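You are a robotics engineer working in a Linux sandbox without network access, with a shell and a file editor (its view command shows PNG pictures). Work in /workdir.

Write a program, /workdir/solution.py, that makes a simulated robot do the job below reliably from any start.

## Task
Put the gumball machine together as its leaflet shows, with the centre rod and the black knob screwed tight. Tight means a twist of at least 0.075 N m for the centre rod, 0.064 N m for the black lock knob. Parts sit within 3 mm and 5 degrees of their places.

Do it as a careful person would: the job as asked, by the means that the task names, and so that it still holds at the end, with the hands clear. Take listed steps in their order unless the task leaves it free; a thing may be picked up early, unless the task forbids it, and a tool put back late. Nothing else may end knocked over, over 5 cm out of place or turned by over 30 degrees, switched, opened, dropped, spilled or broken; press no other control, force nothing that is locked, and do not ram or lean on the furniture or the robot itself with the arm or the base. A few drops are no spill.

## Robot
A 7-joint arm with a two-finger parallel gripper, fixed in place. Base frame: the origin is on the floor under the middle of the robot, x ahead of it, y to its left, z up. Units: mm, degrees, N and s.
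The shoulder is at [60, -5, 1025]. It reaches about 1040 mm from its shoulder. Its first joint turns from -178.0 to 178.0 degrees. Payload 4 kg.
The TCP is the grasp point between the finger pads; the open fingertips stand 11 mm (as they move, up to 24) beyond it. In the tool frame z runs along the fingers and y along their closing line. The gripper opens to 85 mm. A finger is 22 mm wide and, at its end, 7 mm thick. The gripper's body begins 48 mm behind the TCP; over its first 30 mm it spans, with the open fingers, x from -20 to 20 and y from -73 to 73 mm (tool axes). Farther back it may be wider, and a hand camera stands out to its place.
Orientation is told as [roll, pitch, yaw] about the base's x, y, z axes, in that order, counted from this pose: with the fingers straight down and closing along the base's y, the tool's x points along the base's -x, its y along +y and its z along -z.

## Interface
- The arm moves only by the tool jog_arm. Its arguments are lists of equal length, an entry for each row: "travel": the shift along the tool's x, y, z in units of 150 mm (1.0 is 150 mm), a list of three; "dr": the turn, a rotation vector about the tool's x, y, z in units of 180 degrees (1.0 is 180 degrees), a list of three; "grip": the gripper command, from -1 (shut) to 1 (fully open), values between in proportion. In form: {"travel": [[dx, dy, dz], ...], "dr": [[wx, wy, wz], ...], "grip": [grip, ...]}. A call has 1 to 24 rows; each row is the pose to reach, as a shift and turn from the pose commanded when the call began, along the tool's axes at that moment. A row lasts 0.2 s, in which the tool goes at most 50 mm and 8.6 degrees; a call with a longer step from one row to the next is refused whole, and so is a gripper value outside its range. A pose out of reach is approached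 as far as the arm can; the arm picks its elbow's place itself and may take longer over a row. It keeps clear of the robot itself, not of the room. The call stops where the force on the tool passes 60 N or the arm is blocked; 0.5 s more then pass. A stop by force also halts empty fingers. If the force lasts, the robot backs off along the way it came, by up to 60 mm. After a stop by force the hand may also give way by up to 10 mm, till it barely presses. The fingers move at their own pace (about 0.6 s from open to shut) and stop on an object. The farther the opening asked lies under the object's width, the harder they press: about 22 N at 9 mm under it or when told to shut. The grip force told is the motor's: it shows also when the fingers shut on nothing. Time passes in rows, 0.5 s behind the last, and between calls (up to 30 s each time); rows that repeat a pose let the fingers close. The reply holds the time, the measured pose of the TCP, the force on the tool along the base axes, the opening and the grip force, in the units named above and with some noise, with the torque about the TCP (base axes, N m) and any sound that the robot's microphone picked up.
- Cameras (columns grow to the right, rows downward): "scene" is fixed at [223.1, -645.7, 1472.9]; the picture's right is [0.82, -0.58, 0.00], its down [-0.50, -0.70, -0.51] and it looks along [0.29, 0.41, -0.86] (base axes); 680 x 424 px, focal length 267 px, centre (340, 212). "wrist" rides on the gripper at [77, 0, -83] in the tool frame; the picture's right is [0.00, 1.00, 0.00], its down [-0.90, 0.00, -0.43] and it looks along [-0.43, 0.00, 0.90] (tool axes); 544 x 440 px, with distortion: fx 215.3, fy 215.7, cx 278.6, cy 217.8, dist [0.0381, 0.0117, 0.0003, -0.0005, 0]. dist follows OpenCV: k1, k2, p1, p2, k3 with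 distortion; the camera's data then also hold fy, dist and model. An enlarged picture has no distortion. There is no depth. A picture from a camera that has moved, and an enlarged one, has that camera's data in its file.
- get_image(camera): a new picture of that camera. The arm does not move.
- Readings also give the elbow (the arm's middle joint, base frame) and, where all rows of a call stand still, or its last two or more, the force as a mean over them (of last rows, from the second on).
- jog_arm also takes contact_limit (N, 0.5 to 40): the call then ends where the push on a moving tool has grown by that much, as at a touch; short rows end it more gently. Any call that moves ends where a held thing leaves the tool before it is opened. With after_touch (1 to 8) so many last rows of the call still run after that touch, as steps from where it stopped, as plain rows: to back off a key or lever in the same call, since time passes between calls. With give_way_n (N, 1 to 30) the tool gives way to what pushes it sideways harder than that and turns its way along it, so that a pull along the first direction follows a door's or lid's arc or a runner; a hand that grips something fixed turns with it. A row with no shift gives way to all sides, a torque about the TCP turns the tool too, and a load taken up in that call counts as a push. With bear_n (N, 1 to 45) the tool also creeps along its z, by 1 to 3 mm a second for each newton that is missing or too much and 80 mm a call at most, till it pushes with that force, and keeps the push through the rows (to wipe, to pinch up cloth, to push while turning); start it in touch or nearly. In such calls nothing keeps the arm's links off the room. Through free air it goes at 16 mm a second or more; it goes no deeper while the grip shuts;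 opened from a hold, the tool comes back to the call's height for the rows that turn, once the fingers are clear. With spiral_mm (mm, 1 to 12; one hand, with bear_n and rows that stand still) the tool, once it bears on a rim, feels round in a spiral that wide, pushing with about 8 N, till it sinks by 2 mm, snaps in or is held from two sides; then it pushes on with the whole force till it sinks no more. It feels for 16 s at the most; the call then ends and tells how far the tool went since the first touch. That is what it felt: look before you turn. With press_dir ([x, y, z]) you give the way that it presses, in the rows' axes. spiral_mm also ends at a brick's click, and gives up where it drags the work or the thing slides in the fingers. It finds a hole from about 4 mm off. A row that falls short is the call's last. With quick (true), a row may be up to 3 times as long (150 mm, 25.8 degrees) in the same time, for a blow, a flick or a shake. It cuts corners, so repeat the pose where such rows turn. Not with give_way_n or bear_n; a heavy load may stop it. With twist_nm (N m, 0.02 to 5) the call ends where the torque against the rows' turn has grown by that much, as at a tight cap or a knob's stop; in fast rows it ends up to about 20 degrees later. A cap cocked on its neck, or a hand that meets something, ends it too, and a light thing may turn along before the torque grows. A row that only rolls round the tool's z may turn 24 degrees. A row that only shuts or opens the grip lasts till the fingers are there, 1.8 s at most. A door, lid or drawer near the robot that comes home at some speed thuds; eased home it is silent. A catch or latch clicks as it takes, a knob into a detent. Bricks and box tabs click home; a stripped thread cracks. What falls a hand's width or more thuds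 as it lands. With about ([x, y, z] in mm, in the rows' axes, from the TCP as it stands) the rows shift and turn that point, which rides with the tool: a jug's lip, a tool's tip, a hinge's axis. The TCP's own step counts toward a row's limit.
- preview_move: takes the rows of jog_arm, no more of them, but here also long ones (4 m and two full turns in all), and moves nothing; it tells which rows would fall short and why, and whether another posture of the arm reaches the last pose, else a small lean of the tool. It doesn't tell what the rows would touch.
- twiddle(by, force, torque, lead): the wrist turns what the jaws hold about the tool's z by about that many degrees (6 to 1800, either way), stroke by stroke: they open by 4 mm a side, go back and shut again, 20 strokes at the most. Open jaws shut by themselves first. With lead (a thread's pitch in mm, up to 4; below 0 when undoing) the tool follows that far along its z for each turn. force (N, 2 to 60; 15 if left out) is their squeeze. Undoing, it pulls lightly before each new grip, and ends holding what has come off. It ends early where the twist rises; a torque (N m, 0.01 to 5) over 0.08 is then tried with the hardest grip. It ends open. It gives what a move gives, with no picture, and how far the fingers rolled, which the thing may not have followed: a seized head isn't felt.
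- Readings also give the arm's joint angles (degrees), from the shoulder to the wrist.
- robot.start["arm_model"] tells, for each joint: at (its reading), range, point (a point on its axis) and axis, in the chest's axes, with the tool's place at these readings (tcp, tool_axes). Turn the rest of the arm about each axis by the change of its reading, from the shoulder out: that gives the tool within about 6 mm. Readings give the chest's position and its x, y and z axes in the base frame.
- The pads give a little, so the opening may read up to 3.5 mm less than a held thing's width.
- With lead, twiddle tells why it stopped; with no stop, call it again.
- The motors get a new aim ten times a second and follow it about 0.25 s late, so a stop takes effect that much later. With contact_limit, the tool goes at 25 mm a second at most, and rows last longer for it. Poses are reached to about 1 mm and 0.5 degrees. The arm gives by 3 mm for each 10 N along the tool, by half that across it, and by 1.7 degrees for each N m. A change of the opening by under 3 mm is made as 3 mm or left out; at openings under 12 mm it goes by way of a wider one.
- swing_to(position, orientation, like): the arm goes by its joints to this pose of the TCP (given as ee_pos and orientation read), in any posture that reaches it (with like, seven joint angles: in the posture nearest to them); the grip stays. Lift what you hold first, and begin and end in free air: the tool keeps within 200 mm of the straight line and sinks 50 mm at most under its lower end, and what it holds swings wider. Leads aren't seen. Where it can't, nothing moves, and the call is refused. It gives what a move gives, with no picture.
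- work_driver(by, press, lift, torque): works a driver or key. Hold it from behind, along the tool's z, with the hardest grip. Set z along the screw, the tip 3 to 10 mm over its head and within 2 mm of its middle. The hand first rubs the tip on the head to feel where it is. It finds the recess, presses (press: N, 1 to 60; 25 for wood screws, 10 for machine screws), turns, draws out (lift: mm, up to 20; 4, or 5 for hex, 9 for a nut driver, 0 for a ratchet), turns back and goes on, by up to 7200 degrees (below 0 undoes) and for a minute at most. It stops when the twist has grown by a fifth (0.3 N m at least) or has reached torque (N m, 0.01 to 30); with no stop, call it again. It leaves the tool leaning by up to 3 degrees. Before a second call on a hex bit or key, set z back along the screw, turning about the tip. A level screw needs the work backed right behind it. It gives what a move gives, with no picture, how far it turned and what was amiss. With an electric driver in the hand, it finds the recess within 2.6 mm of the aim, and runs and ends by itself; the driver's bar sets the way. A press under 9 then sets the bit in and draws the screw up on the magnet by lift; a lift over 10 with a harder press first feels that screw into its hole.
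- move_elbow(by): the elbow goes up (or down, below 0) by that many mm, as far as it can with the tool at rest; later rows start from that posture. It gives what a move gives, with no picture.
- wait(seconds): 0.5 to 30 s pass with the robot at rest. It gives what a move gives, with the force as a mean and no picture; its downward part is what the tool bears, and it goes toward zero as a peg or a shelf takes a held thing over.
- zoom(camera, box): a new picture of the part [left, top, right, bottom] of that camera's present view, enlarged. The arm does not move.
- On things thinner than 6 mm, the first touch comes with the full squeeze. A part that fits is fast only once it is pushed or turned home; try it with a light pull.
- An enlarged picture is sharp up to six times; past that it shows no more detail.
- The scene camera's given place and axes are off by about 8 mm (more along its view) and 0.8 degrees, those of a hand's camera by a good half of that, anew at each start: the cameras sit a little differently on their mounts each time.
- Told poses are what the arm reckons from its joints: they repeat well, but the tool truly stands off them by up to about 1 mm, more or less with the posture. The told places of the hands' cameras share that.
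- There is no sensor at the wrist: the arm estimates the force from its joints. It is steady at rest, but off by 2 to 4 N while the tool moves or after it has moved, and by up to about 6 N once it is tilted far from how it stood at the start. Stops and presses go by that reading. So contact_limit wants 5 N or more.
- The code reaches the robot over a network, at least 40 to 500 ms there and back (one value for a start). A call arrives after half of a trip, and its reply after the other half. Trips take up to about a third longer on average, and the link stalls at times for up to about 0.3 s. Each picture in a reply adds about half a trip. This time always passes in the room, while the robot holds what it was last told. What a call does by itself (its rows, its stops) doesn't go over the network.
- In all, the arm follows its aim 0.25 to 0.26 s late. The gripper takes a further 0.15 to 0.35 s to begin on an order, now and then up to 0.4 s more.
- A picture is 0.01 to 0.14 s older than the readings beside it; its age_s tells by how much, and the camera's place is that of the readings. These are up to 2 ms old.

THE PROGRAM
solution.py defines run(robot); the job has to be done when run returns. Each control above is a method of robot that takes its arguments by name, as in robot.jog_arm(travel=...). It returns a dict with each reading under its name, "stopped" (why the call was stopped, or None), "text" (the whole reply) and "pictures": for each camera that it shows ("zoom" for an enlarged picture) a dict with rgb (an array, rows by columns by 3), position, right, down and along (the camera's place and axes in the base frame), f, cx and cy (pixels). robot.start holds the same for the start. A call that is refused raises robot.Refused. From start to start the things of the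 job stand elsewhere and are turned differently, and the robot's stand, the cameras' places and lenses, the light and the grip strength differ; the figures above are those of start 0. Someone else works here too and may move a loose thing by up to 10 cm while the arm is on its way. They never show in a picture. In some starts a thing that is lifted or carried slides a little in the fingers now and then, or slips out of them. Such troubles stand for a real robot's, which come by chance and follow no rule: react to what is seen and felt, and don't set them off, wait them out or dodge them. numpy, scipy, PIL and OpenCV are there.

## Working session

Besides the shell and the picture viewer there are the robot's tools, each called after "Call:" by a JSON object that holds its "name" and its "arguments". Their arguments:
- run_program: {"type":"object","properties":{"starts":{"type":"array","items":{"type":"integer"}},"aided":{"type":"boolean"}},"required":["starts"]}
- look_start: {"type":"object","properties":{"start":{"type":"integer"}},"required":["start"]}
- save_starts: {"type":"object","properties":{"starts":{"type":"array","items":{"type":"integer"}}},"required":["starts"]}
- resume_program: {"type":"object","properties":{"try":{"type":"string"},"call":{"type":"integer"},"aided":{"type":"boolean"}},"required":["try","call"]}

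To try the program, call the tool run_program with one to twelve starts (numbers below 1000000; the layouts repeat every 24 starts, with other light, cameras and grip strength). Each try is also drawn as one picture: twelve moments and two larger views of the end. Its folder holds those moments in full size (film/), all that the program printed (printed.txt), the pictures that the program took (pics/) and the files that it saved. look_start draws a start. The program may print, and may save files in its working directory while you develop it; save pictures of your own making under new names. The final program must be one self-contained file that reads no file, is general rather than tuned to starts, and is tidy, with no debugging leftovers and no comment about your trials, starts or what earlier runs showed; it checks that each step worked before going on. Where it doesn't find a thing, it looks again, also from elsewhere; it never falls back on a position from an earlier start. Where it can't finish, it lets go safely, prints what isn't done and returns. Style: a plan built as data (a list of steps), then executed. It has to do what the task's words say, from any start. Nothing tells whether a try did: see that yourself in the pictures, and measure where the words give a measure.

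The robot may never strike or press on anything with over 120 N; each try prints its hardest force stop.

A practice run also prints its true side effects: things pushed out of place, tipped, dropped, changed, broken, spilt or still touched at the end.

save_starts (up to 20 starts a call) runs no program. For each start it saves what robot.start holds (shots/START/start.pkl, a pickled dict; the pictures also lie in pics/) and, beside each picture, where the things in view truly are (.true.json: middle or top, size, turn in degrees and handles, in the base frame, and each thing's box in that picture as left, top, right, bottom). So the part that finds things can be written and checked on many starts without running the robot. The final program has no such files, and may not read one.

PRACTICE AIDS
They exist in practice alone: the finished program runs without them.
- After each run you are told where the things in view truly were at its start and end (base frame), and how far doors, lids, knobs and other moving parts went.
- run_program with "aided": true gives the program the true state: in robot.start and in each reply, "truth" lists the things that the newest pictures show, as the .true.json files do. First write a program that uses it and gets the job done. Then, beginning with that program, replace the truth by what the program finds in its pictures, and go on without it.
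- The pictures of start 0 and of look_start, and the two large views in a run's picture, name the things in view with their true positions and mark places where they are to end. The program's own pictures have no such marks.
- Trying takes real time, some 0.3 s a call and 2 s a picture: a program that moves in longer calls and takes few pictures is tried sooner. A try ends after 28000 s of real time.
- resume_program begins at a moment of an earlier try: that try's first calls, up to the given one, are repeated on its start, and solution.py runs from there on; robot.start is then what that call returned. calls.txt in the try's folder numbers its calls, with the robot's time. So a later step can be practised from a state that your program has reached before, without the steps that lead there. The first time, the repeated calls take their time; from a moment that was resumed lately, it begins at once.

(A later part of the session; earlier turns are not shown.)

View /workdir/tmp/a.png

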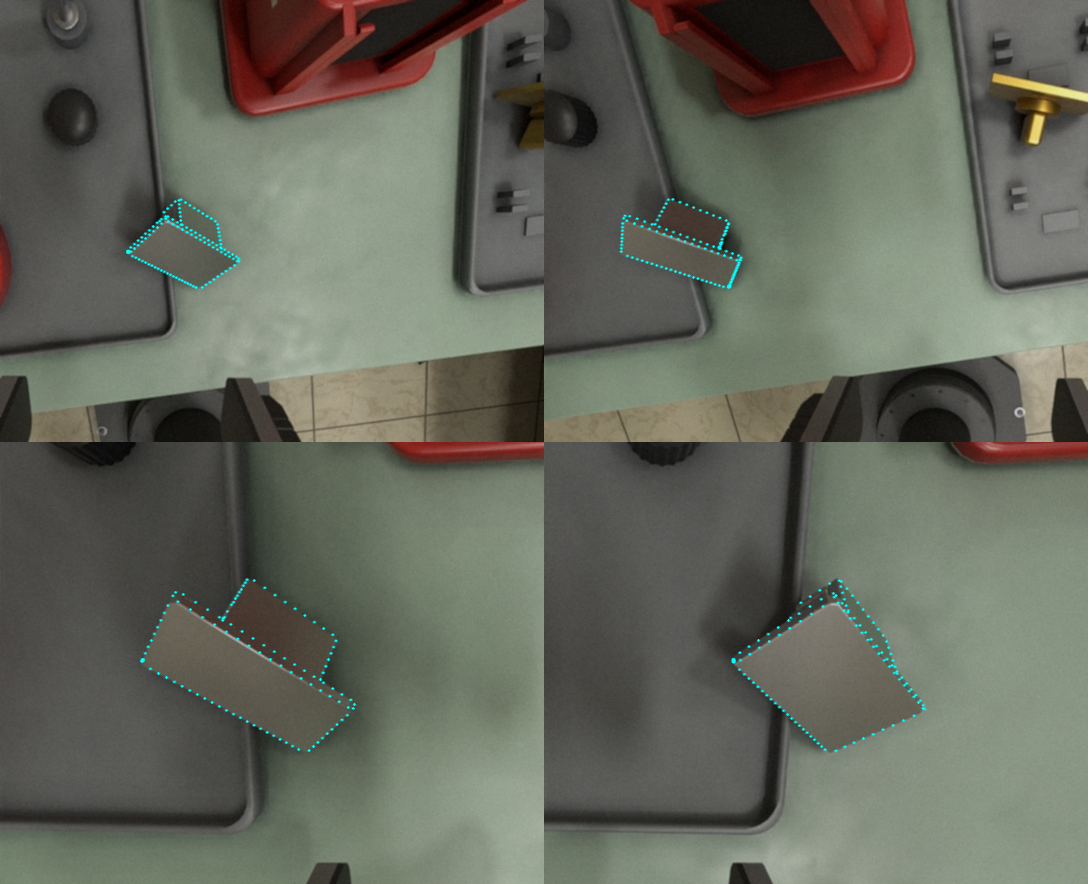

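```bash
cd /workdir && ls && wc -l src/*.py && cat mk.sh && cat src/a_frames.py src/b_models.py
```

```text
__pycache__
dev
mk.sh
mont.py
pics
runs
shots
solution.py
src
start0
tmp
  117 src/a_frames.py
  332 src/b_models.py
  342 src/c_vision.py
  176 src/d_arm.py
  150 src/e_room.py
   66 src/f_grasps.py
  197 src/g_plans.py
  213 src/h_looking.py
  157 src/i_handling.py
  174 src/j_assembly.py
 1924 total
#!/bin/sh
cd /workdir; cat src/*.py "$@" > solution.py; python3 -m py_compile solution.py; wc -l solution.py
"""Puts the gumball machine together in the order of its leaflet.

Every part has an edge model that is fitted to pictures of the hand camera: where it lies, how
it sits in the fingers, and whether it has come to rest in its place. Lengths are in mm, angles
in degrees, and a pose is a 4 x 4 matrix.
"""
import copy
from dataclasses import dataclass, replace
from functools import cached_property, lru_cache, partial
from itertools import islice

import cv2
import numpy as np
from scipy.ndimage import distance_transform_edt
from scipy.spatial import Delaunay, KDTree
from scipy.spatial.transform import Rotation


class Setback(Exception):
    """Something did not work out; the step may be tried again."""


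# ---------------------------------------------------------------------------------- frames

X, Y, Z = np.eye(3)


def length(v):
    return np.sqrt(np.einsum("...i,...i", v, v))


def unit(v):
    return v / (length(v)[..., None] + 1e-12)


def wrap(angle, period=360):
    return (angle + period / 2) % period - period / 2


def angle_between(a, b):
    return np.degrees(np.arccos(np.clip(unit(a) @ unit(b), -1, 1)))


def bearing(v):
    return np.degrees(np.arctan2(v[1], v[0]))


def toward(angle):
    return np.array([np.cos(np.radians(angle)), np.sin(np.radians(angle)), 0.0])


def shift(offset):
    pose = np.eye(4)
    pose[:3, 3] = offset
    return pose


def turn(rotation, centre=(0, 0, 0)):
    """The turn by a rotation vector about a point."""
    pose = np.eye(4)
    pose[:3, :3] = cv2.Rodrigues(np.radians(np.asarray(rotation, float)))[0]
    pose[:3, 3] = centre - pose[:3, :3] @ centre
    return pose


def raised(pose, height):
    return shift(Z * height) @ pose


def standing(place, yaw=0.0):
    return shift(place) @ turn(Z * yaw)


def inverse(pose):
    result = np.eye(4)
    result[:3, :3] = pose[:3, :3].T
    result[:3, 3] = -pose[:3, :3].T @ pose[:3, 3]
    return result


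def apply(pose, points):
    points = np.asarray(points, float)
    return cv2.transform(points.reshape(-1, 1, 3), pose[:3]).reshape(points.shape) if points.size else points


def place_of(pose):
    return pose[:3, 3]


def yaw_of(pose):
    return bearing(pose[:3, 0])


def lean_of(pose):
    return angle_between(pose[:3, 2], Z)


def rotation_of(pose):
    return Rotation.from_matrix(pose[:3, :3]).as_rotvec(degrees=True)


def gap_between(a, b):
    """The distance and the angle between two poses."""
    step = inverse(a) @ b
    return length(place_of(step)), length(rotation_of(step))


def motion(amounts):
    """Three shifts and three turns as a pose."""
    return shift(amounts[:3]) @ turn(amounts[3:])


def hand_pose(place, facing, tilt=0.0):
    """Fingers down with the camera on the side `facing`, the tips tilted toward that side."""
    return standing(place, facing) @ turn(X * 180) @ turn(Y * tilt)


# ---------------------------------------------------------------------------------- shapes

SIGHT_STEPS = np.geomspace(0.8, 220, 56)


def within(points, low, high):
    inside = True
    for axis, (least, most) in enumerate(zip(low, high)):
        inside = inside & (points[..., axis] > least) & (points[..., axis] < most)
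    return inside


def line(a, b, spacing=2.5):
    """Points along a straight edge, each with the edge's direction."""
    a, b = np.array(a, float), np.array(b, float)
    count = max(2, round(np.linalg.norm(b - a) / spacing))
    points = a + (b - a) * ((np.arange(count) + 0.5) / count)[:, None]
    return np.hstack([points, np.tile(unit(b - a), (count, 1))])


def ring(radius, z, x=0.0, y=0.0, span=(0, 360), count=None):
    count = count or int(np.clip(radius * 2.2, 24, 90))
    angles = span[0] + (np.arange(count) + 0.5) / count * (span[1] - span[0])
    out = np.array([toward(angle) for angle in angles])
    return np.hstack([out * radius + (x, y, z), np.cross(Z, out)])


def rectangle(x0, x1, y0, y1, z, corner=0.0, spacing=2.5):
    a, b, c, d = x0 + corner, x1 - corner, y0 + corner, y1 - corner
    edges = [line((a, y, z), (b, y, z), spacing) for y in (y0, y1)]
    edges += [line((x, c, z), (x, d, z), spacing) for x in (x0, x1)]
    if corner:
        edges += [ring(corner, z, x, y, (90 * k, 90 * k + 90), 3)
                  for k, (x, y) in enumerate([(b, d), (a, d), (a, c), (b, c)])]
    return np.vstack(edges)


def uprights(xs, ys, z0, z1, spacing=2.5):
    return np.vstack([line((x, y, z0), (x, y, z1), spacing) for x in xs for y in ys])


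def moved(pose, edges):
    return np.concatenate([apply(pose, edges[..., :3]), edges[..., 3:] @ pose[:3, :3].T], -1)


def box(x0, x1, y0, y1, z0, z1, corner=0.0):
    """A solid: a box with rounded upright edges; the last entry is the radius of a bore."""
    return ((x0 + x1) / 2, (y0 + y1) / 2, (z0 + z1) / 2,
            abs(x1 - x0) / 2, abs(y1 - y0) / 2, abs(z1 - z0) / 2, corner, 0.0)


def tube(bore, radius, z0, z1):
    return box(-radius, radius, -radius, radius, z0, z1, radius)[:-1] + (bore,)


class Shape:
    """Solids, for room and for what they hide, and the edges that a picture shows of them."""

    def __init__(self, solids, top=(), others=(), pillars=(), ball=None, paint=None, swatch=None,
                 period=0, disc=False, faint=0.36):
        self.solids = np.array(solids, float)
        self.top = np.vstack([np.zeros((0, 6)), *top])        # edges that always show from above
        self.others = np.vstack([np.zeros((0, 6)), *others])
        self.pillars = pillars                                # (radius, z0, z1) of upright cylinders
        self.ball = ball                                      # (radius, z) of a glass sphere
        self.paint = paint                                    # the colour at the swatch's points
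        self.swatch = None if swatch is None else swatch[:, :3]
        self.period = period                                  # the turn after which it looks the same
        self.disc = disc                                      # round, but for some marks
        self.faint = faint                                    # with less support it counts as not seen
        self.low = (self.solids[:, :3] - self.solids[:, 3:6]).min(0)
        self.high = (self.solids[:, :3] + self.solids[:, 3:6]).max(0)
        self.centre = (self.low + self.high) / 2
        self.radius = np.linalg.norm(self.high - self.centre)

    def distance(self, points, cap):
        """How far points lie outside the solids, up to a cap; below zero inside."""
        nearest = np.full(len(points), float(cap))
        reach = max(cap, 0)
        near = np.flatnonzero(within(points, self.low - reach, self.high + reach))
        for x, y, z, dx, dy, dz, corner, bore in self.solids if len(near) else ():
            close = near[abs(points[near, 2] - z) < dz + reach]
            u, v, w = (abs(points[close] - (x, y, z)) - (dx - corner, dy - corner, dz)).T
            side = np.hypot(np.maximum(u, 0), np.maximum(v, 0)) + np.minimum(np.maximum(u, v), 0) - corner
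            if bore:
                side = np.maximum(side, bore - corner - side)
            gap = np.hypot(np.maximum(side, 0), np.maximum(w, 0)) + np.minimum(np.maximum(side, w), 0)
            nearest[close] = np.minimum(nearest[close], gap)
        return nearest

    @cached_property
    def skin(self):
        """Points all over the solids' surface."""
        patches = []
        for x, y, z, dx, dy, dz, corner, _ in self.solids:
            spacing = np.clip(min(dx, dy) / 3, 4, 14)
            rim = rectangle(x - dx, x + dx, y - dy, y + dy, 0, min(corner, dx, dy), spacing)[:, :3]
            if corner == dx:
                rim = ring(dx, 0, x, y, count=max(12, int(6.3 * dx / spacing)))[:, :3]
            elif not corner:
                rim = np.vstack([rim, [(x + a, y + b, 0) for a in (-dx, dx) for b in (-dy, dy)]])
            patches += [rim + Z * level for level in np.linspace(z - dz, z + dz, int(2 * dz / spacing) + 2)]
        return np.vstack(patches)

    def around(self, point, reach):
        """The same shape with only the edges near a point."""
        part = copy.copy(self)
        part.top, part.others = (edges[length(edges[:, :3] - point) < reach] for edges in (self.top, self.others))
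        part.pillars = [pillar for pillar in self.pillars if pillar[2] > point[2] - reach]
        part.paint = None
        return part

    def outlines(self, eyes):
        """The edges of the round sides as seen from each of some places."""
        found = [np.zeros((len(eyes), 0, 6))]
        side = unit(np.cross(Z, eyes))[:, None]
        for radius, z0, z1 in self.pillars:
            axis = line(Z * z0, Z * z1)
            sight = np.maximum(np.linalg.norm(eyes[:, :2], axis=1), radius)[:, None, None]
            sine = radius / sight
            for sign in (1, -1):
                offset = radius * (sign * side * np.sqrt(1 - sine ** 2) + np.cross(side, Z) * sine)
                found.append(axis + np.concatenate([offset, 0 * offset], 2))
        if self.ball:
            radius, z = self.ball
            back = (eyes - Z * z)[:, None]
            sine = radius / np.linalg.norm(back, axis=2, keepdims=True)
            up = np.cross(unit(back), side)
            cos, sin = ring(1, 0, count=90).T[:2, :, None]
            points = Z * z + radius * (unit(back) * sine + (side * cos + up * sin) * np.sqrt(1 - sine ** 2))
            found.append(np.concatenate([points, up * cos - side * sin], 2))
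        return np.concatenate(found, 1)

    def unhidden(self, edges, eye):
        return edges if self.ball else edges[~self.hides(edges[:, :3], eye, -0.1)]

    def edges(self, eye):
        """The edges that the shape itself does not hide from an eye."""
        return self.unhidden(np.vstack([self.top, self.others, self.outlines(eye[None])[0]]), eye)

    def lying(self, rest):
        """The same shape with those edges for its top that show from above when it lies like `rest`."""
        fallen = copy.copy(self)
        fallen.top = self.unhidden(np.vstack([self.top, self.others]), self.centre + rest[2, :3] * 300)
        fallen.disc, fallen.period = False, 360
        return fallen

    def attitudes(self):
        """The ways in which it may lie after a fall, but for its yaw; broad things only come to lean."""
        for lean in range(0, 181 if self.high[0] < 32 else 31, 15):
            sides = 1 if self.disc or not self.period else max(1, round(24 * np.sin(np.radians(lean))))
            for side in np.arange(sides) * 360 / sides:
                pose = turn(toward(side) * lean)
                yield raised(pose, -apply(pose, self.skin)[:, 2].min())

    def hides(self, points, eye, margin):
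        """Which lines of sight from points to an eye come within a margin of the solids."""
        rays, far = unit(eye - points), length(eye - points)
        closest = np.clip(((self.centre - points) * rays).sum(1), 0, far)
        hidden = length(points + rays * closest[:, None] - self.centre) < self.radius
        points, rays, far, steps = points[hidden], rays[hidden], far[hidden], SIGHT_STEPS + max(margin, 0) * 4
        crossings = (np.unique(self.solids[:, 2]) - points[:, 2:]) / (rays[:, 2:] + 1e-9)
        steps = np.hstack([np.tile(steps, (len(points), 1)), np.maximum(crossings, steps[0])])
        samples = points[:, None] + rays[:, None] * np.minimum(steps, far[:, None] - 30)[..., None]
        hidden[hidden] = (self.distance(samples.reshape(-1, 3), margin) < margin).reshape(steps.shape).any(1)
        return hidden


def face_plate(height):
    """The solid and the edges of the plate by which a front part slides in the rails."""
    top = ([line((-28, y, height - 0.2), (28, y, height - 0.2), 2.5) for y in (-3.8, -0.2)]
           + [line((x, -2.8, height - 0.2), (x, -1.2, height - 0.2), 0.12) for x in (-29.8, 29.8)])
    return (box(-29.7, 29.7, -3.7, -0.3, 0.3, height - 0.3), np.vstack(top),
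            np.vstack([uprights((-29.8, 29.8), (-3.8, -0.2), 2, height - 1, spacing=3.5),
                       rectangle(-29.8, 29.8, -3.8, -0.2, 0.2, spacing=3.5)]))


def body_shape():
    sides = (1, -1)
    return Shape(
        [box(-60, 60, -66, 60, 0, 11, 15), box(-47.5, 47.5, -47.5, 47.5, 11, 93.6, 12), tube(0, 8, 94, 127)]
        + [box(30.6 * s, 37 * s, -57.6, -47, 11, 93) for s in sides]
        + [box(25.2 * s, 30.6 * s, -57.6, -53.3, 11, 93) for s in sides],
        top=[rectangle(-47.6, 47.6, -47.6, 47.6, 93.9, 12), ring(6.4, 129, count=36), ring(5.3, 129, count=36)]
        + [rectangle(33.2 * s, 37 * s, -57.6, -46.6, 94.4, spacing=1.5) for s in sides]
        + [line((25.4 * s, -57.6, 94.4), (30.4 * s, -57.6, 94.4), 1.2) for s in sides],
        others=[rectangle(-59.4, 59.4, -65.4, 59.4, 11.2, 15, spacing=3.5),
                uprights((-37, -25.2, 25.2, 37), (-57.7,), 14, 92, spacing=5)],
        paint="red", swatch=rectangle(-36, 36, -36, 36, 94, spacing=18), period=360)


def chute_shape():
    plate, plate_top, plate_sides = face_plate(35)
    return Shape(
        [plate, box(-16.4, 16.4, -27.5, -25.6, 1.9, 17.6), box(-16.4, 16.4, -27.5, -4, 1.9, 3.3)]
        + [box(14.8 * s, 16.4 * s, -25.6, -4, 1.9, 19.5) for s in (1, -1)],
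        top=[plate_top, line((-15.5, -27.7, 17.8), (15.5, -27.7, 17.8), 1.8)]
        + [line((x, -24.5, 19.7), (x, -5.5, 19.7), 1.8) for x in (-16.55, -14.65, 14.65, 16.55)],
        others=[plate_sides, rectangle(-16.6, 16.6, -27.7, -4, 1.7, spacing=3.5),
                uprights((-16.6, 16.6), (-27.7,), 3, 17, spacing=3.5)],
        paint="plain", swatch=rectangle(-15, 15, -25, -2, 20, spacing=10), period=360)


def coin_shape():
    plate, plate_top, plate_sides = face_plate(47)
    boss = moved(shift((0, 0, 18)) @ turn(X * 90), ring(13, 9.7))
    return Shape(
        [plate, box(-4.6, 4.6, -27.4, -9.5, 6, 26.6), box(-9.5, 9.5, -9.5, -4, 9.5, 26.5)],
        top=[plate_top, rectangle(-4.8, 4.8, -27.6, -9.8, 26.8, 2.3, spacing=1.2)],
        others=[plate_sides, boss, rectangle(-4.8, 4.8, -27.6, -9.8, 5.8, 2.3, spacing=3.5),
                uprights((-4.4, 4.4), (-27.2,), 8, 25, spacing=3.5), line((-8, -3.9, 41), (8, -3.9, 41))],
        paint="gold", swatch=np.vstack([line((-26, -2, 44), (26, -2, 44), 13), line((0, -25, 22), (0, -11, 22), 7),
                                        line((-28, -2, 12), (28, -2, 12), 28)]),
        period=360)


def wheel_shape():
    pockets = [ring(11.4, 10, *toward(angle)[:2] * 30) for angle in (0, 120, 240)]
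    return Shape([tube(8.8, 45.9, 0, 9.9), tube(8.8, 14.9, 10, 20), tube(8.8, 13, 20, 21.9)],
                 top=[ring(46, 10), ring(8.7, 22), ring(13, 22), *pockets],
                 others=[ring(46, 0), ring(15, 20)], paint="light", swatch=ring(43.5, 10, count=12), period=120, disc=True)


def plate_shape():
    springs = [line((27, y + side, 3.7), (42, y + side, 3.7)) for y in (-7, 0, 7) for side in (-1.5, 1.5)]
    return Shape([tube(15.7, 50, 0, 2.5), tube(15.7, 20.4, 2.5, 14.9), box(26, 43, -8, 8, 2.5, 3.5)],
                 top=[ring(50.1, 2.6), ring(15.6, 15), ring(20.5, 15), ring(10.7, 2.7, -31.5, count=48)],
                 others=[ring(20.5, 2.7), *springs], paint="plain", swatch=ring(46, 3, count=12),
                 period=360, disc=True)


def tray_shape():
    return Shape([box(-118, 118, -158, 158, 0, 1, 14)]
                 + [box(112 * s, 119 * s, -150, 150, 0, 11.5) for s in (1, -1)]
                 + [box(-110, 110, 152 * s, 159 * s, 0, 11.5) for s in (1, -1)],
                 top=[rectangle(-119.5, 119.5, -159.5, 159.5, 11.6, 12, spacing=8)],
                 others=[rectangle(-114.5, 114.5, -154.5, 154.5, 11.6, 8, spacing=8)],
                 paint="plain", swatch=rectangle(-105, 105, -145, 145, 4, spacing=40), period=180, faint=0.26)


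def leaflet_shape():
    width, height, lean = 212, 303, 29
    sheet = turn(X * (90 - lean))
    slabs = [(z, (z + 20) * np.tan(np.radians(lean))) for z in np.arange(0, 250, 20)]
    return Shape([box(1 - width, width - 1, y + 1, 188, z, z + 20) for z, y in slabs],
                 top=[moved(sheet, line((-width, 0, 0), (width, 0, 0), 6))]
                 + [moved(sheet, line((x, 0, 0), (x, height / 3, 0), 2.5)) for x in (-width, width)],
                 paint="light", swatch=moved(sheet, line((9 - width, 4, 0), (width - 9, 4, 0), 30)),
                 period=360, faint=0.3)


SHAPES = {
    "body": body_shape(),
    "chute": chute_shape(),
    "coin mechanism": coin_shape(),
    "hopper": Shape([tube(8.8, 53, 0, 3.9), tube(52.8, 55.9, 3.5, 23.9)],
                    top=[ring(56, 24), ring(52.7, 24), ring(8.7, 4, count=36)], others=[ring(56, 3.5)],
                    paint="red", swatch=ring(28, 4, count=12)),
    "dosing wheel": wheel_shape(),
    "brush plate": plate_shape(),
    "centre rod": Shape([tube(0, 3.9, 0, 125), tube(0, 6.9, 10, 14), tube(0, 7.7, 40, 69.8)],
                        top=[ring(3, 126.8, count=16), ring(7.85, 69.9)],
                        others=[ring(7.85, 39.9), ring(7, 14.1), ring(7, 9.9), ring(4, 113.5, count=16),
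                                ring(4, 70, count=16), ring(3, -0.1, count=16)],
                        pillars=[(4, 72, 123), (8.15, 41, 69), (4, 15, 38), (4, 2, 9)], faint=0.33),
    "globe": Shape([tube(46, 49, 0, 10), tube(48, 57, 10, 24), tube(56, 61, 24, 62), tube(50, 58, 62, 76),
                    tube(38, 50, 76, 86), tube(27, 42, 86, 92), tube(26.4, 29, 92, 104)],
                   top=[ring(26.4, 103.8), ring(26.4, 91.7)], others=[ring(29, 103.9), ring(45.8, 0.4)],
                   ball=(60.9, 44), faint=0.16),
    "lid": Shape([tube(4.8, 24, 0, 8), tube(4.8, 34.8, 8, 9.9), tube(4.8, 24, 10, 14), tube(4.8, 12.9, 14, 25.9)],
                 top=[ring(35, 10), ring(13, 26), ring(4.7, 26)], others=[ring(13, 17)],
                 paint="red", swatch=ring(26, 14, count=12)),
    "knob": Shape([tube(0, 14.1, 0, 14.4), tube(0, 9, 14, 17.5)],
                  top=[ring(14.3, 14.5, count=48)], others=[ring(14.3, 0.2, count=48), ring(4.3, 0)], pillars=[(14.5, 1, 14)],
                  paint="dark", swatch=ring(9, 12, count=10)),
    "first tray": tray_shape(),
    "second tray": tray_shape(),
    "leaflet": leaflet_shape(),
}


def finger_length(opening):
    """How far the fingertips stand beyond the TCP; they swing forward as they close."""
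    return np.sqrt(57.15 ** 2 - (opening / 2 - 5) ** 2) - 32.9


@lru_cache(maxsize=None)
def hand_shape(opening):
    half, tip = opening / 2, finger_length(opening)
    solids = [box(-20, 20, -64, 64, -78, -48), box(-38, 38, -45, 45, -140, -78, 30), tube(0, 48, -310, -135),
              box(60, 103, -19, 19, -116, -76), box(38, 85, -48, 48, -175, -112), box(-68, -38, -22, 22, -175, -115)]
    for side in (1, -1):
        solids += [box(-11, 11, side * half, side * (half + 7.5), tip - 20, tip),
                   box(-11, 11, side * half, side * (half + 13), tip - 38, tip - 20),
                   box(-14, 14, side * (half + 2), side * (half + 31), tip - 56, tip - 38),
                   box(-20, 20, side * half * 0.6, side * (half + 16), -48, tip - 40),
                   box(-14, 14, side * half, side * (0.55 * half + 50), -48, tip - 52)]
    return Shape(solids)


@dataclass
class Thing:
    shape: Shape
    pose: np.ndarray

    @property
    def middle(self):
        return apply(self.pose, self.shape.centre)

    def room_to(self, other, cap):
        """How far the other thing is away, up to a cap; below zero where they overlap."""
        if length(self.middle - other.middle) > self.shape.radius + other.shape.radius + cap:
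            return cap
        return min(two.shape.distance(apply(inverse(two.pose) @ one.pose, one.shape.skin), cap).min()
                   for one, two in ((self, other), (other, self)))

    @property
    def points(self):
        return apply(self.pose, self.shape.skin)

    @property
    def bottom(self):
        return self.points[:, 2].min()

    def covers(self, points, margin=0):
        """Which points lie over or under its footprint."""
        local = apply(inverse(self.pose), points)[:, :2]
        if self.shape.period and not self.shape.disc:
            return within(local, self.shape.low[:2] - margin, self.shape.high[:2] + margin)
        return length(local) < self.shape.high[0] + margin
```

```bash
cd /workdir && cat src/c_vision.py src/d_arm.py
```

```text
# -------------------------------------------------------------------------------- pictures

DIRECTIONS = 12
SLACKS = (2, 5, 9)


def camera_pose(picture):
    pose = shift(picture["position"])
    axes = np.transpose([picture["right"], picture["down"], picture["along"]])
    pose[:3, :3] = Rotation.from_matrix(axes).as_matrix()
    return pose


class View:
    """A picture without distortion, with its camera's pose and the hand's pose and opening."""

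    def __init__(self, picture, camera, tool=None, opening=None):
        self.rgb = np.asarray(picture["rgb"])
        self.lens = np.array([[picture["f"], 0, picture["cx"] - 0.5],
                              [0, picture.get("fy", picture["f"]), picture["cy"] - 0.5], [0, 0, 1]])
        self.camera, self.tool, self.opening = camera, tool, opening
        self.load = None        # the thing in the fingers
        self.size = np.array(self.rgb.shape[1::-1])
        self.spread = {}

    @property
    def eye(self):
        return place_of(self.camera)

    def project(self, points):
        matrix = self.lens @ inverse(self.camera)[:3]
        pixels = cv2.perspectiveTransform(points.reshape(-1, 1, 3), matrix) if points.size else points
        return pixels.reshape(*points.shape[:-1], 2)

    def onto_level(self, pixels, z):
        """Where the pixels' lines of sight meet a level plane."""
        rays = np.c_[pixels, np.ones(len(pixels))] @ (self.camera[:3, :3] @ np.linalg.inv(self.lens)).T
        return self.eye + rays * ((z - self.eye[2]) / np.minimum(rays[:, 2], -1e-3))[:, None]

    def shows(self, pixels):
        return within(pixels, (3, 3), self.size - 6)

    def scale(self, point):
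        """Pixels to the mm at a point."""
        return self.lens[0, 0] / max(apply(inverse(self.camera), point)[2], 1)

    def trace(self, edges):
        """The pixels of edge points and the edges' normals there."""
        pixels = self.project(edges[..., :3])
        along = unit(self.project(edges[..., :3] + 0.1 * edges[..., 3:]) - pixels)
        return pixels, along[..., ::-1] * (1, -1)

    def look_up(self, picture, pixels, outside, layer=0):
        """The values of a picture, or of layers of one, at pixels."""
        width, height = self.size
        column, row = np.moveaxis((pixels + 0.5).astype(np.int32), -1, 0)
        return np.where(self.shows(pixels), picture.take((layer * height + row) * width + column, mode="clip"), outside)

    @cached_property
    def tone(self):
        return cv2.GaussianBlur(np.sqrt(self.rgb.astype(np.float32)) * 16, (0, 0), 0.9)

    @cached_property
    def contrast(self):
        """For each direction of the normal and each pixel, how clearly a sharp edge passes (0 to 255)."""
        gx, gy = (cv2.Sobel(self.tone, cv2.CV_32F, *order, scale=1 / 8) for order in ((1, 0), (0, 1)))
        xx, yy, xy = (cv2.GaussianBlur(np.einsum("ijk,ijk->ij", a, b), (0, 0), 0.8)
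                      for a, b in ((gx, gx), (gy, gy), (gx, gy)))
        slope = np.sqrt(np.hypot(xx - yy, 2 * xy))
        ridge = np.maximum(slope - 0.8 * cv2.GaussianBlur(slope, (0, 0), 3), 0)
        strength = (255 * ridge / (ridge + 2.5 * np.median(slope) + 0.3)).astype(np.uint8)
        angle = (np.degrees(np.arctan2(2 * xy, xx - yy)) % 360 / 2).astype(np.uint8)
        match = np.cos(np.radians(np.arange(256) + 0.5 - np.arange(0, 180, 180 / DIRECTIONS)[:, None])) ** 16
        return [cv2.multiply(strength, cv2.LUT(angle, table), scale=1 / 255) for table in (255 * match).astype(np.uint8)]

    def evidence(self, pixels, normals, slack):
        """How clearly (0 to 1) an edge of the right direction passes within `slack` pixels of each pixel."""
        slack = min(SLACKS, key=lambda known: abs(known - slack))
        if slack not in self.spread:
            disc = cv2.getStructuringElement(cv2.MORPH_ELLIPSE, (slack // 2 * 2 + 1,) * 2)
            self.spread[slack] = np.array([cv2.GaussianBlur(cv2.dilate(layer, disc), (0, 0), slack / 2.5)
                                           for layer in self.contrast])
        angle = np.arctan2(normals[..., 1], normals[..., 0], dtype=np.float32)
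        layer = (angle * (DIRECTIONS / np.pi) + DIRECTIONS + 0.5).astype(np.int32) % DIRECTIONS
        return self.look_up(self.spread[slack], pixels, 0, layer) / np.float32(255)

    def offsets(self, pixels, normals, reach):
        """How far along its normal the best edge lies from each pixel, and how much it counts."""
        steps = np.arange(-reach - 1, reach + 1.01, 0.5)
        along = normals[:, ::-1] * (1, -1)
        profile = 0
        for aside in (-3, -1.5, 0, 1.5, 3):
            grid = ((pixels + along * aside)[:, None] + normals[:, None] * steps[:, None]).astype(np.float32)
            profile = profile + cv2.remap(self.tone, grid, None, cv2.INTER_LINEAR, borderMode=cv2.BORDER_REPLICATE) / 5
        slope = length(profile[:, 2:] - profile[:, :-2])
        left, middle, right, steps = slope[:, :-2], slope[:, 1:-1], slope[:, 2:], steps[2:-2]
        merit = np.sqrt(middle) * ((middle >= left) & (middle >= right)) * np.exp(-(steps / reach) ** 2)
        best = np.arange(len(pixels)), merit.argmax(1)
        left, middle, right = left[best], middle[best], right[best]
        fraction = np.clip((right - left) / (4 * middle - 2 * left - 2 * right + 1e-6), -0.5, 0.5)
        weight = (merit[best] > 0) * middle ** 2 / (middle ** 2 + (2.5 * self.grain) ** 2)
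        return steps[best[1]] + fraction / 2, weight * self.shows(pixels)

    @cached_property
    def grain(self):
        return float(np.median(length(np.diff(self.tone[::3], axis=1)))) + 0.15

    @cached_property
    def paints(self):
        colour = cv2.GaussianBlur(self.rgb.astype(np.float32), (0, 0), 0.8) + 4
        red, green, blue = colour.transpose(2, 0, 1)
        value = (red + green + blue) / 3
        around = cv2.resize(cv2.medianBlur(cv2.resize(value.astype(np.uint8), (68, 55)), 31), self.size) + 1.0
        span = np.maximum.reduce([red, green, blue]) - np.minimum.reduce([red, green, blue])
        gold = (red > 1.35 * blue) & (green > 1.3 * blue) & (green > 0.55 * red) & (red > 0.92 * green)
        glare = (value > 1.3 * around) & (cv2.blur(gold.astype(np.float32), (13, 13)) > 0.05)
        return {"red": (red > 1.45 * green) & (red > 1.45 * blue) & (green < 1.35 * blue), "gold": gold | glare,
                "light": (span < 0.45 * value) & (value > 0.9 * around),
                "dark": value < 0.8 * around, "plain": span < 0.3 * value}

    def busy(self, points, reach):
        """How clearly (0 to 1) any edge shows near each of some points; fully outside the picture."""
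        size = int(2 * reach * self.scale(points.mean(0))) + 1
        edges = cv2.dilate(cv2.blur(np.max(self.contrast, 0), (3, 3)), np.ones((size, size), np.uint8))
        return self.look_up(edges, self.project(points), 255) / 255

    def painted(self, points, paint):
        """Which of the points have a colour; those outside the picture count half."""
        return self.look_up(self.paints[paint], self.project(points), 0.5)


@dataclass
class Fit:
    pose: np.ndarray
    support: float      # how well the edges in view agree with the pictures, 0 to 1
    seen: float         # the share of the edges that is in view
    merit: float        # the sum of what speaks for the pose, less what chance would give


def edges_in_view(shape, pose, view, blinds=()):
    """The shape's edges that a view shows past the hand and other things, and their share."""
    edges = moved(pose, shape.edges(apply(inverse(pose), view.eye)))
    count = len(edges)
    edges = edges[view.shows(view.project(edges[:, :3]))]
    if view.tool is not None:
        blinds = [*blinds, (hand_shape(round(view.opening)), view.tool, 0.4)]
    if view.load and view.load.shape is not shape and not view.load.shape.ball:
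        blinds = [*blinds, (view.load.shape, view.load.pose, 1.0)]
    for blind, where, margin in blinds:
        back = inverse(where)
        edges = edges[~blind.hides(apply(back, edges[:, :3]), apply(back, view.eye), margin)]
    return edges, len(edges) / max(count, 1)


def pixel_rates(view, points, axes):
    """How the points' pixels move with the six small motions in the frame `axes`."""
    pixels, back = view.project(points), inverse(axes)
    return np.stack([view.project(apply(axes @ motion(0.01 * step) @ back, points)) - pixels
                     for step in np.eye(6)], 2) / 0.01


def search(sights, axes, spread, count=3):
    """The best few distinct motions within `spread` that lay the edges onto the pictures' edges."""
    free = spread > 0
    random = np.random.default_rng(0)
    traces = []
    for view, edges in sights:
        edges = edges[::len(edges) * len(sights) // 240 + 1]
        traces.append((view, *view.trace(edges), pixel_rates(view, edges[:, :3], axes)))
    sway = np.sqrt(np.mean(np.vstack([(rates ** 2).sum(1) for *_, rates in traces]), 0)) + 1e-6

    def best_around(centre, ranges, tries):
        pixels = np.maximum(ranges * sway, 1)[free]
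        slack = max(1, 1.3 * (np.prod(2 * pixels) / tries) ** (1 / free.sum()))
        amounts = centre + np.vstack([np.zeros(6), random.uniform(-1, 1, (tries, 6)) * ranges])
        scores = sum(view.evidence(at + (amounts @ rates.reshape(-1, 6).T).reshape(-1, *at.shape), normals, slack).sum(1)
                     for view, at, normals, rates in traces)
        return amounts[np.argsort(-scores)], min(slack, 9)

    ranked, slack = best_around(np.zeros(6), spread, 3000)
    found = []
    while len(ranked) and len(found) < count:
        near = np.minimum(spread, 2 * slack / sway)
        found.append(best_around(ranked[0], near, 800)[0][0])
        ranked = ranked[(abs(ranked - ranked[0]) * sway).max(1) > 2.5 * slack]
    return found


def misfit(view, edges, reach):
    """The edges' normals in the picture, their offsets from its edges, and robust weights."""
    pixels, normals = view.trace(edges)
    offsets, weights = view.offsets(pixels, normals, reach)
    return normals, offsets, weights / (1 + (offsets / (reach / 3.5)) ** 2)


def settle(sights, axes, spread):
    """The small motion that lays the edges exactly onto the pictures' edges."""
    total = np.eye(4)
    stiffness = np.diag(1 / np.maximum(spread, 1e-4) ** 2)
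    for reach in (5, 4, 3, 3, 2, 2, 2):
        left, right = stiffness.copy(), np.zeros(6)
        for view, edges in sights:
            edges = moved(total, edges)
            normals, offsets, weights = misfit(view, edges, reach)
            rates = np.einsum("mi,mij->mj", normals, pixel_rates(view, edges[:, :3], axes))
            left += (rates.T * weights) @ rates / 4
            right += (rates.T * weights) @ offsets / 4
        total = axes @ motion(np.linalg.solve(left, right)) @ inverse(axes) @ total
    return total


def judge(shape, pose, views, blinds=(), slack=2):
    scores, shares, colours = [np.zeros(0)], [0.0], []
    for view in views:
        edges, share = edges_in_view(shape, pose, view, blinds)
        if len(edges) > 10:
            scores.append(view.evidence(*view.trace(edges), slack))
            shares.append(share)
            if shape.paint:
                colours.append(view.painted(apply(pose, shape.swatch), shape.paint).mean())
    scores = np.concatenate(scores)
    colour = min(1, 0.3 + 1.4 * np.mean(colours)) if colours else 1
    scores *= colour
    return Fit(pose, scores.sum() / max(len(scores), 1), max(shares), (scores - 0.15).sum())


def fit(shape, pose, views, spread, blinds=(), axes=None, give=None, trust=1.03):
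    """Fits a shape near a pose.

    `spread` is the range searched for the three shifts and three turns in the frame `axes` (the
    base's axes at the shape's middle, if none is given), and `give` how readily each of them
    yields in the fine fit. A pose farther off has to be `trust` times as good as the nearest.
    """
    def sights_at(where):
        sights = [(view, edges_in_view(shape, where, view, blinds)[0]) for view in views]
        return [(view, edges) for view, edges in sights if len(edges) > 10]

    def settled(amounts):
        guess = axes @ motion(amounts) @ inverse(axes) @ pose
        for _ in range(2):
            guess = settle(sights_at(guess), axes, np.array(give or spread, float)) @ guess
        return judge(shape, guess, views, blinds)

    axes = shift(apply(pose, shape.centre)) if axes is None else axes
    sights = sights_at(pose)
    if not sights:
        return Fit(pose, 0.0, 0.0, 0.0)
    nearest = settled(np.zeros(6))
    best = max(map(settled, search(sights, axes, np.array(spread, float))), key=lambda found: found.merit)
    return best if best.merit > trust * nearest.merit else nearest


def best_turned(shape, pose, views, step, blinds=()):
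    """The pose, turned about its own axis by that multiple of a step at which it looks right."""
    turned = [pose @ turn(Z * yaw) for yaw in np.arange(0, shape.period, step)]
    return max(turned, key=lambda pose: judge(shape, pose, views, blinds, 5).support)


def scan(shape, rest, view, taken=(), count=4):
    """The likeliest poses in a view, with their scores, of a shape that lies like `rest` anywhere.

    Places within the `taken` things are left out.
    """
    def scores(pose, shifts, samples):
        outlines = shape.outlines(apply(inverse(pose), view.eye - shifts))
        chosen = np.linspace(0, len(shape.top) + outlines.shape[1] - 1, samples).astype(int)
        top = moved(pose, shape.top[chosen[chosen < len(shape.top)]])
        edges = np.concatenate([np.broadcast_to(top, (len(shifts), *top.shape)),
                                moved(pose, outlines[:, chosen[len(top):] - len(shape.top)])], 1)
        edges[..., :3] += shifts[:, None]
        return view.evidence(*view.trace(edges), stride + 1).mean(1)

    stride = 4 if shape.radius < 150 else 8
    anchor = apply(rest, shape.top[:, :3].mean(0))
    grid = np.mgrid[2:view.size[0]:stride, 2:view.size[1]:stride].reshape(2, -1).T
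    if shape.radius < 40:
        busy = cv2.blur(np.max(view.contrast, 0), (int(shape.radius * view.scale(anchor)) + 3,) * 2)
        busy = view.look_up(busy, grid, 0)
        grid = grid[busy > np.quantile(busy, 0.6)]
    spots = view.onto_level(grid, anchor[2])
    spots = spots[reach_to(spots) < 1150]
    for thing in taken:
        spots = spots[~thing.covers(spots)]
    yaws = [0] if shape.disc or not shape.period else np.arange(0, shape.period, np.clip(400 / shape.radius, 4, 10))
    found = []
    for yaw in yaws:
        pose, shifts = turn(Z * yaw, anchor) @ rest, spots - anchor
        colour = np.ones(len(shifts))
        if shape.paint:
            swatch = apply(pose, shape.swatch[::len(shape.swatch) // 8 + 1])
            colour = view.painted(swatch + shifts[:, None], shape.paint).mean(1)
        shifts, weight = shifts[colour > 0.3], np.minimum(1, 0.3 + colour[colour > 0.3])
        for samples, kept in ((48, 600), (160, 60)) if len(yaws) == 1 else ((16, 700), (40, 100), (120, 5)):
            merit = weight * np.concatenate([scores(pose, some, samples)
                                             for some in np.array_split(shifts, len(shifts) // 1000 + 1)])
            best = np.argsort(-merit)[:kept]
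            shifts, weight, merit = shifts[best], weight[best], merit[best]
        found += [(score, shift(offset) @ pose) for score, offset in zip(merit, shifts)]
    return distinct(shape, found, count)


def distinct(shape, found, count):
    """The best few of some scored poses, without those that repeat a better one."""
    kept = []
    for score, pose in sorted(found, key=lambda entry: -entry[0]):
        if all(length(apply(pose, shape.centre) - apply(other, shape.centre)) > max(10, shape.radius / 4)
               or not shape.disc and abs(wrap(yaw_of(pose) - yaw_of(other), shape.period or 1)) > 25
               for _, other in kept):
            kept.append((score, pose))
            if len(kept) == count:
                break
    return kept


def calibrate(shape, poses, views, mount):
    """The camera's pose on the hand, and the shape's pose, at which all views agree.

    `poses` are the shape's poses as fitted to each view alone with the present `mount`.
    """
    marks = []
    for pose, view in zip(poses, views):
        edges = edges_in_view(shape, pose, view)[0]
        normals, offsets, weights = misfit(view, edges, 2)
        pixels = view.project(edges[:, :3]) + normals * offsets[:, None]
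        marks.append((apply(inverse(pose), edges[:, :3]), pixels, normals, np.sqrt(weights)))

    def errors(amounts):
        pose = poses[0] @ motion(amounts[6:])
        for view in views:
            view.camera = view.tool @ mount @ motion(amounts[:6])
        return np.concatenate([((view.project(apply(pose, points)) - pixels) * normals).sum(1) * weights
                               for view, (points, pixels, normals, weights) in zip(views, marks)])

    amounts = np.zeros(12)
    stiffness = np.diag([0.1] * 3 + [10] * 3 + [0] * 3 + [1e6, 1e6, 0])
    for _ in range(6):
        now = errors(amounts)
        rates = np.array([(errors(amounts + 0.01 * step) - now) / 0.01 for step in np.eye(12)])
        amounts -= np.linalg.solve(rates @ rates.T + stiffness, rates @ now + stiffness @ amounts)
    return mount @ motion(amounts[:6]), poses[0] @ motion(amounts[6:]), np.sqrt(np.mean(errors(amounts) ** 2))


# ------------------------------------------------------------------------------------- arm

SHOULDER = np.array([60.0, 0.0, 1025.0])
UPPER_ARM, FOREARM, HAND = 420.8, 314.4, 309.5
LONGEST_REACH, STEEPEST_NOD, WIDEST_ROLL = 724, 110, 162
WIDEST_OPENING = 85.2


def wrist_of(pose):
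    return place_of(pose) - pose[:3, 2] * HAND - SHOULDER


def reach_to(points):
    return length((points - SHOULDER)[..., :2])


def facing_of(pose):
    """The side of the hand on which the camera is."""
    return bearing(pose[:3, 0] + np.cross(Z, pose[:3, 1]))


def tilt_of(pose):
    """The rotation vector by which the fingers are tilted from straight down."""
    return unit(np.cross(pose[:3, 2], Z)) * (180 - lean_of(pose))


def roll_of(pose):
    return wrap(facing_of(pose) - bearing(wrist_of(pose)))


def posture_for(pose):
    """The joints' angles at a pose, with the elbow up."""
    def corner(a, b, opposite):
        return np.degrees(np.arccos(np.clip((a * a + b * b - opposite ** 2) / (2 * a * b), -1, 1)))

    def swivel(start, end, axis):
        return np.degrees(np.arctan2(np.cross(start, end) @ axis, start @ end))

    wrist, fingers = wrist_of(pose), pose[:3, 2]
    lift = angle_between(wrist, Z) - corner(UPPER_ARM, length(wrist), FOREARM)
    bend = 180 - corner(UPPER_ARM, FOREARM, length(wrist))
    across = toward(bearing(wrist) + 90)
    forearm = turn(across * (lift + bend))[:3, 2]
    hinge = np.cross(forearm, fingers)
    side = 1 if hinge @ across > 0 else -1
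    return [bearing(wrist), lift, 0, bend, swivel(across, side * hinge, -forearm),
            side * angle_between(forearm, fingers), swivel(side * hinge, -pose[:3, 1], -fingers)]


def reachable(pose, slack=0.0):
    return (330 - slack < length(wrist_of(pose)) < LONGEST_REACH + slack
            and abs(roll_of(pose)) < WIDEST_ROLL + slack and posture_for(pose)[5] < STEEPEST_NOD + slack)


def drawn_in(pose):
    """The pose, drawn toward the robot as far as the arm's length calls for."""
    wrist = wrist_of(pose)
    allowed = np.sqrt(max((LONGEST_REACH - 4) ** 2 - wrist[2] ** 2, 0))
    return shift(toward(bearing(wrist)) * min(0, allowed - length(wrist[:2]))) @ pose


def home(outward):
    """A pose high over the near edge of the table."""
    return hand_pose(SHOULDER + toward(outward) * 450 + Z * 100, outward)


def path(start, goal, stride, twist):
    """Poses on the straight way to a goal, rolling the way round that the last joint allows."""
    spin = roll_of(goal) - roll_of(start) + wrap(bearing(wrist_of(goal)) - bearing(wrist_of(start)))
    way, tilt, sway = place_of(goal - start), tilt_of(start), tilt_of(goal) - tilt_of(start)
    count = int(max(length(way) / stride, (abs(spin) + length(sway)) / twist)) + 1
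    return [shift(place_of(start) + way * share) @ turn(tilt + sway * share)
            @ hand_pose(0 * Z, facing_of(start) + spin * share) for share in np.arange(1, count + 1) / count]


class Arm:
    """The robot's controls, in terms of poses."""

    def __init__(self, robot):
        self.robot = robot
        self.grip = 1.0
        self.read(robot.start)
        self.lens = robot.start["pictures"]["wrist"]
        self.mount = inverse(self.pose) @ camera_pose(self.lens)

    def read(self, reply):
        self.pose = shift(reply["ee_pos"])
        self.pose[:3, :3] = Rotation.from_euler("xyz", reply["orientation"], degrees=True).as_matrix() * (-1, 1, -1)
        self.opening = reply["opening"]
        self.force = np.array(reply["force"])
        self.joints = np.array(reply["joint angles"])
        return reply

    def jog(self, start, poses, **options):
        """Runs rows to poses reckoned from `start`; tells why they stopped, if they did."""
        steps = [inverse(start) @ pose for pose in poses]
        reply = self.read(self.robot.jog_arm(travel=[(place_of(step) / 150).tolist() for step in steps],
                                             dr=[(rotation_of(step) / 180).tolist() for step in steps],
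                                             grip=[self.grip] * len(steps), **options))
        return reply["stopped"] or ("out of reach" if "out of reach" in reply["text"] else None)

    def follow(self, poses, **options):
        start = self.pose
        for part in np.array_split(poses, len(poses) // 23 + 1):
            stop = self.jog(start, [*part, part[-1]], **options)
            if stop:
                return stop
            start = part[-1]
        return None

    def move(self, *goals, stride=35):
        poses = [self.pose]
        for goal in goals:
            poses += path(poses[-1], goal, stride, 8)
        stop = self.follow(poses[1:])
        if stop:
            raise Setback(f"the arm stopped on its way ({stop})")

    def trim(self, goal):
        """Goes a short way to a goal, and takes up what is left of it."""
        for _ in range(4):
            distance, angle = gap_between(self.pose, goal)
            if distance < 0.3 and angle < 0.25:
                return
            self.move(goal, stride=8)

    def feel(self, goal, stride, limit=7):
        """Moves toward a goal until something is touched; tells whether something was."""
        return self.follow(path(self.pose, goal, stride, 3), contact_limit=limit) is not None

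    def open_to(self, opening):
        self.grip = float(np.clip(2 * opening / WIDEST_OPENING - 1, -1, 1))
        self.jog(self.pose, [self.pose] * 2)

    def twiddle(self, **options):
        """Turns what the fingers hold; tells how far, and whether the twist has stopped them."""
        reply = self.read(self.robot.twiddle(**options))
        self.grip = 2 * self.opening / WIDEST_OPENING - 1
        return abs(reply["fingers rolled"]), "torque" in (reply["stopped"] or "")

    def unwind(self):
        """Rolls the open hand back from the end of the last joint."""
        excess = self.joints[6] - np.clip(self.joints[6], -110, 110)
        if excess:
            self.follow([self.pose @ turn(Z * excess * share) for share in np.linspace(0, 1, 10)[1:]])

    def folded_over(self):
        """Whether the wrist is bent the other way than the elbow-up posture has it."""
        return abs(self.joints[4]) > 100 or self.joints[5] < 0 and posture_for(self.pose)[5] > 45

    def raise_elbow(self):
        if abs(self.joints[2]) > 20:
            self.read(self.robot.move_elbow(by=300))

    def swing(self, goal):
        """Goes to a pose in the elbow-up posture, whatever posture the arm is in."""
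        angles = Rotation.from_matrix(goal[:3, :3] * (-1, 1, -1)).as_euler("xyz", degrees=True)
        self.read(self.robot.swing_to(position=place_of(goal).tolist(), orientation=angles.tolist(),
                                      like=[float(angle) for angle in posture_for(goal)]))

    def view(self, point, width):
        """A picture by the hand camera, enlarged so that it spans `width` at a point."""
        camera = self.pose @ self.mount
        whole = View(self.lens, camera)
        half = whole.size / 2 * np.clip(width * whole.scale(point) / whole.size[1], 0.15, 1)
        middle = np.clip(whole.project(point), half, whole.size - half)
        frame = np.rint([*(middle - half), *(middle + half)]).astype(int).tolist()
        return View(self.robot.zoom(camera="wrist", box=frame)["pictures"]["zoom"], camera, self.pose, self.opening)

    def vantage(self, point, distance, facing, tilt, slant):
        """The hand's pose from which the camera sees a point clear of the fingers, `slant` to one side."""
        pose = hand_pose(point, facing, tilt)
        sight = (pose @ self.mount @ turn(X * 14) @ turn(Y * slant))[:3, 2]
        return drawn_in(shift(-sight * distance) @ pose @ shift(-place_of(self.mount)))
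```

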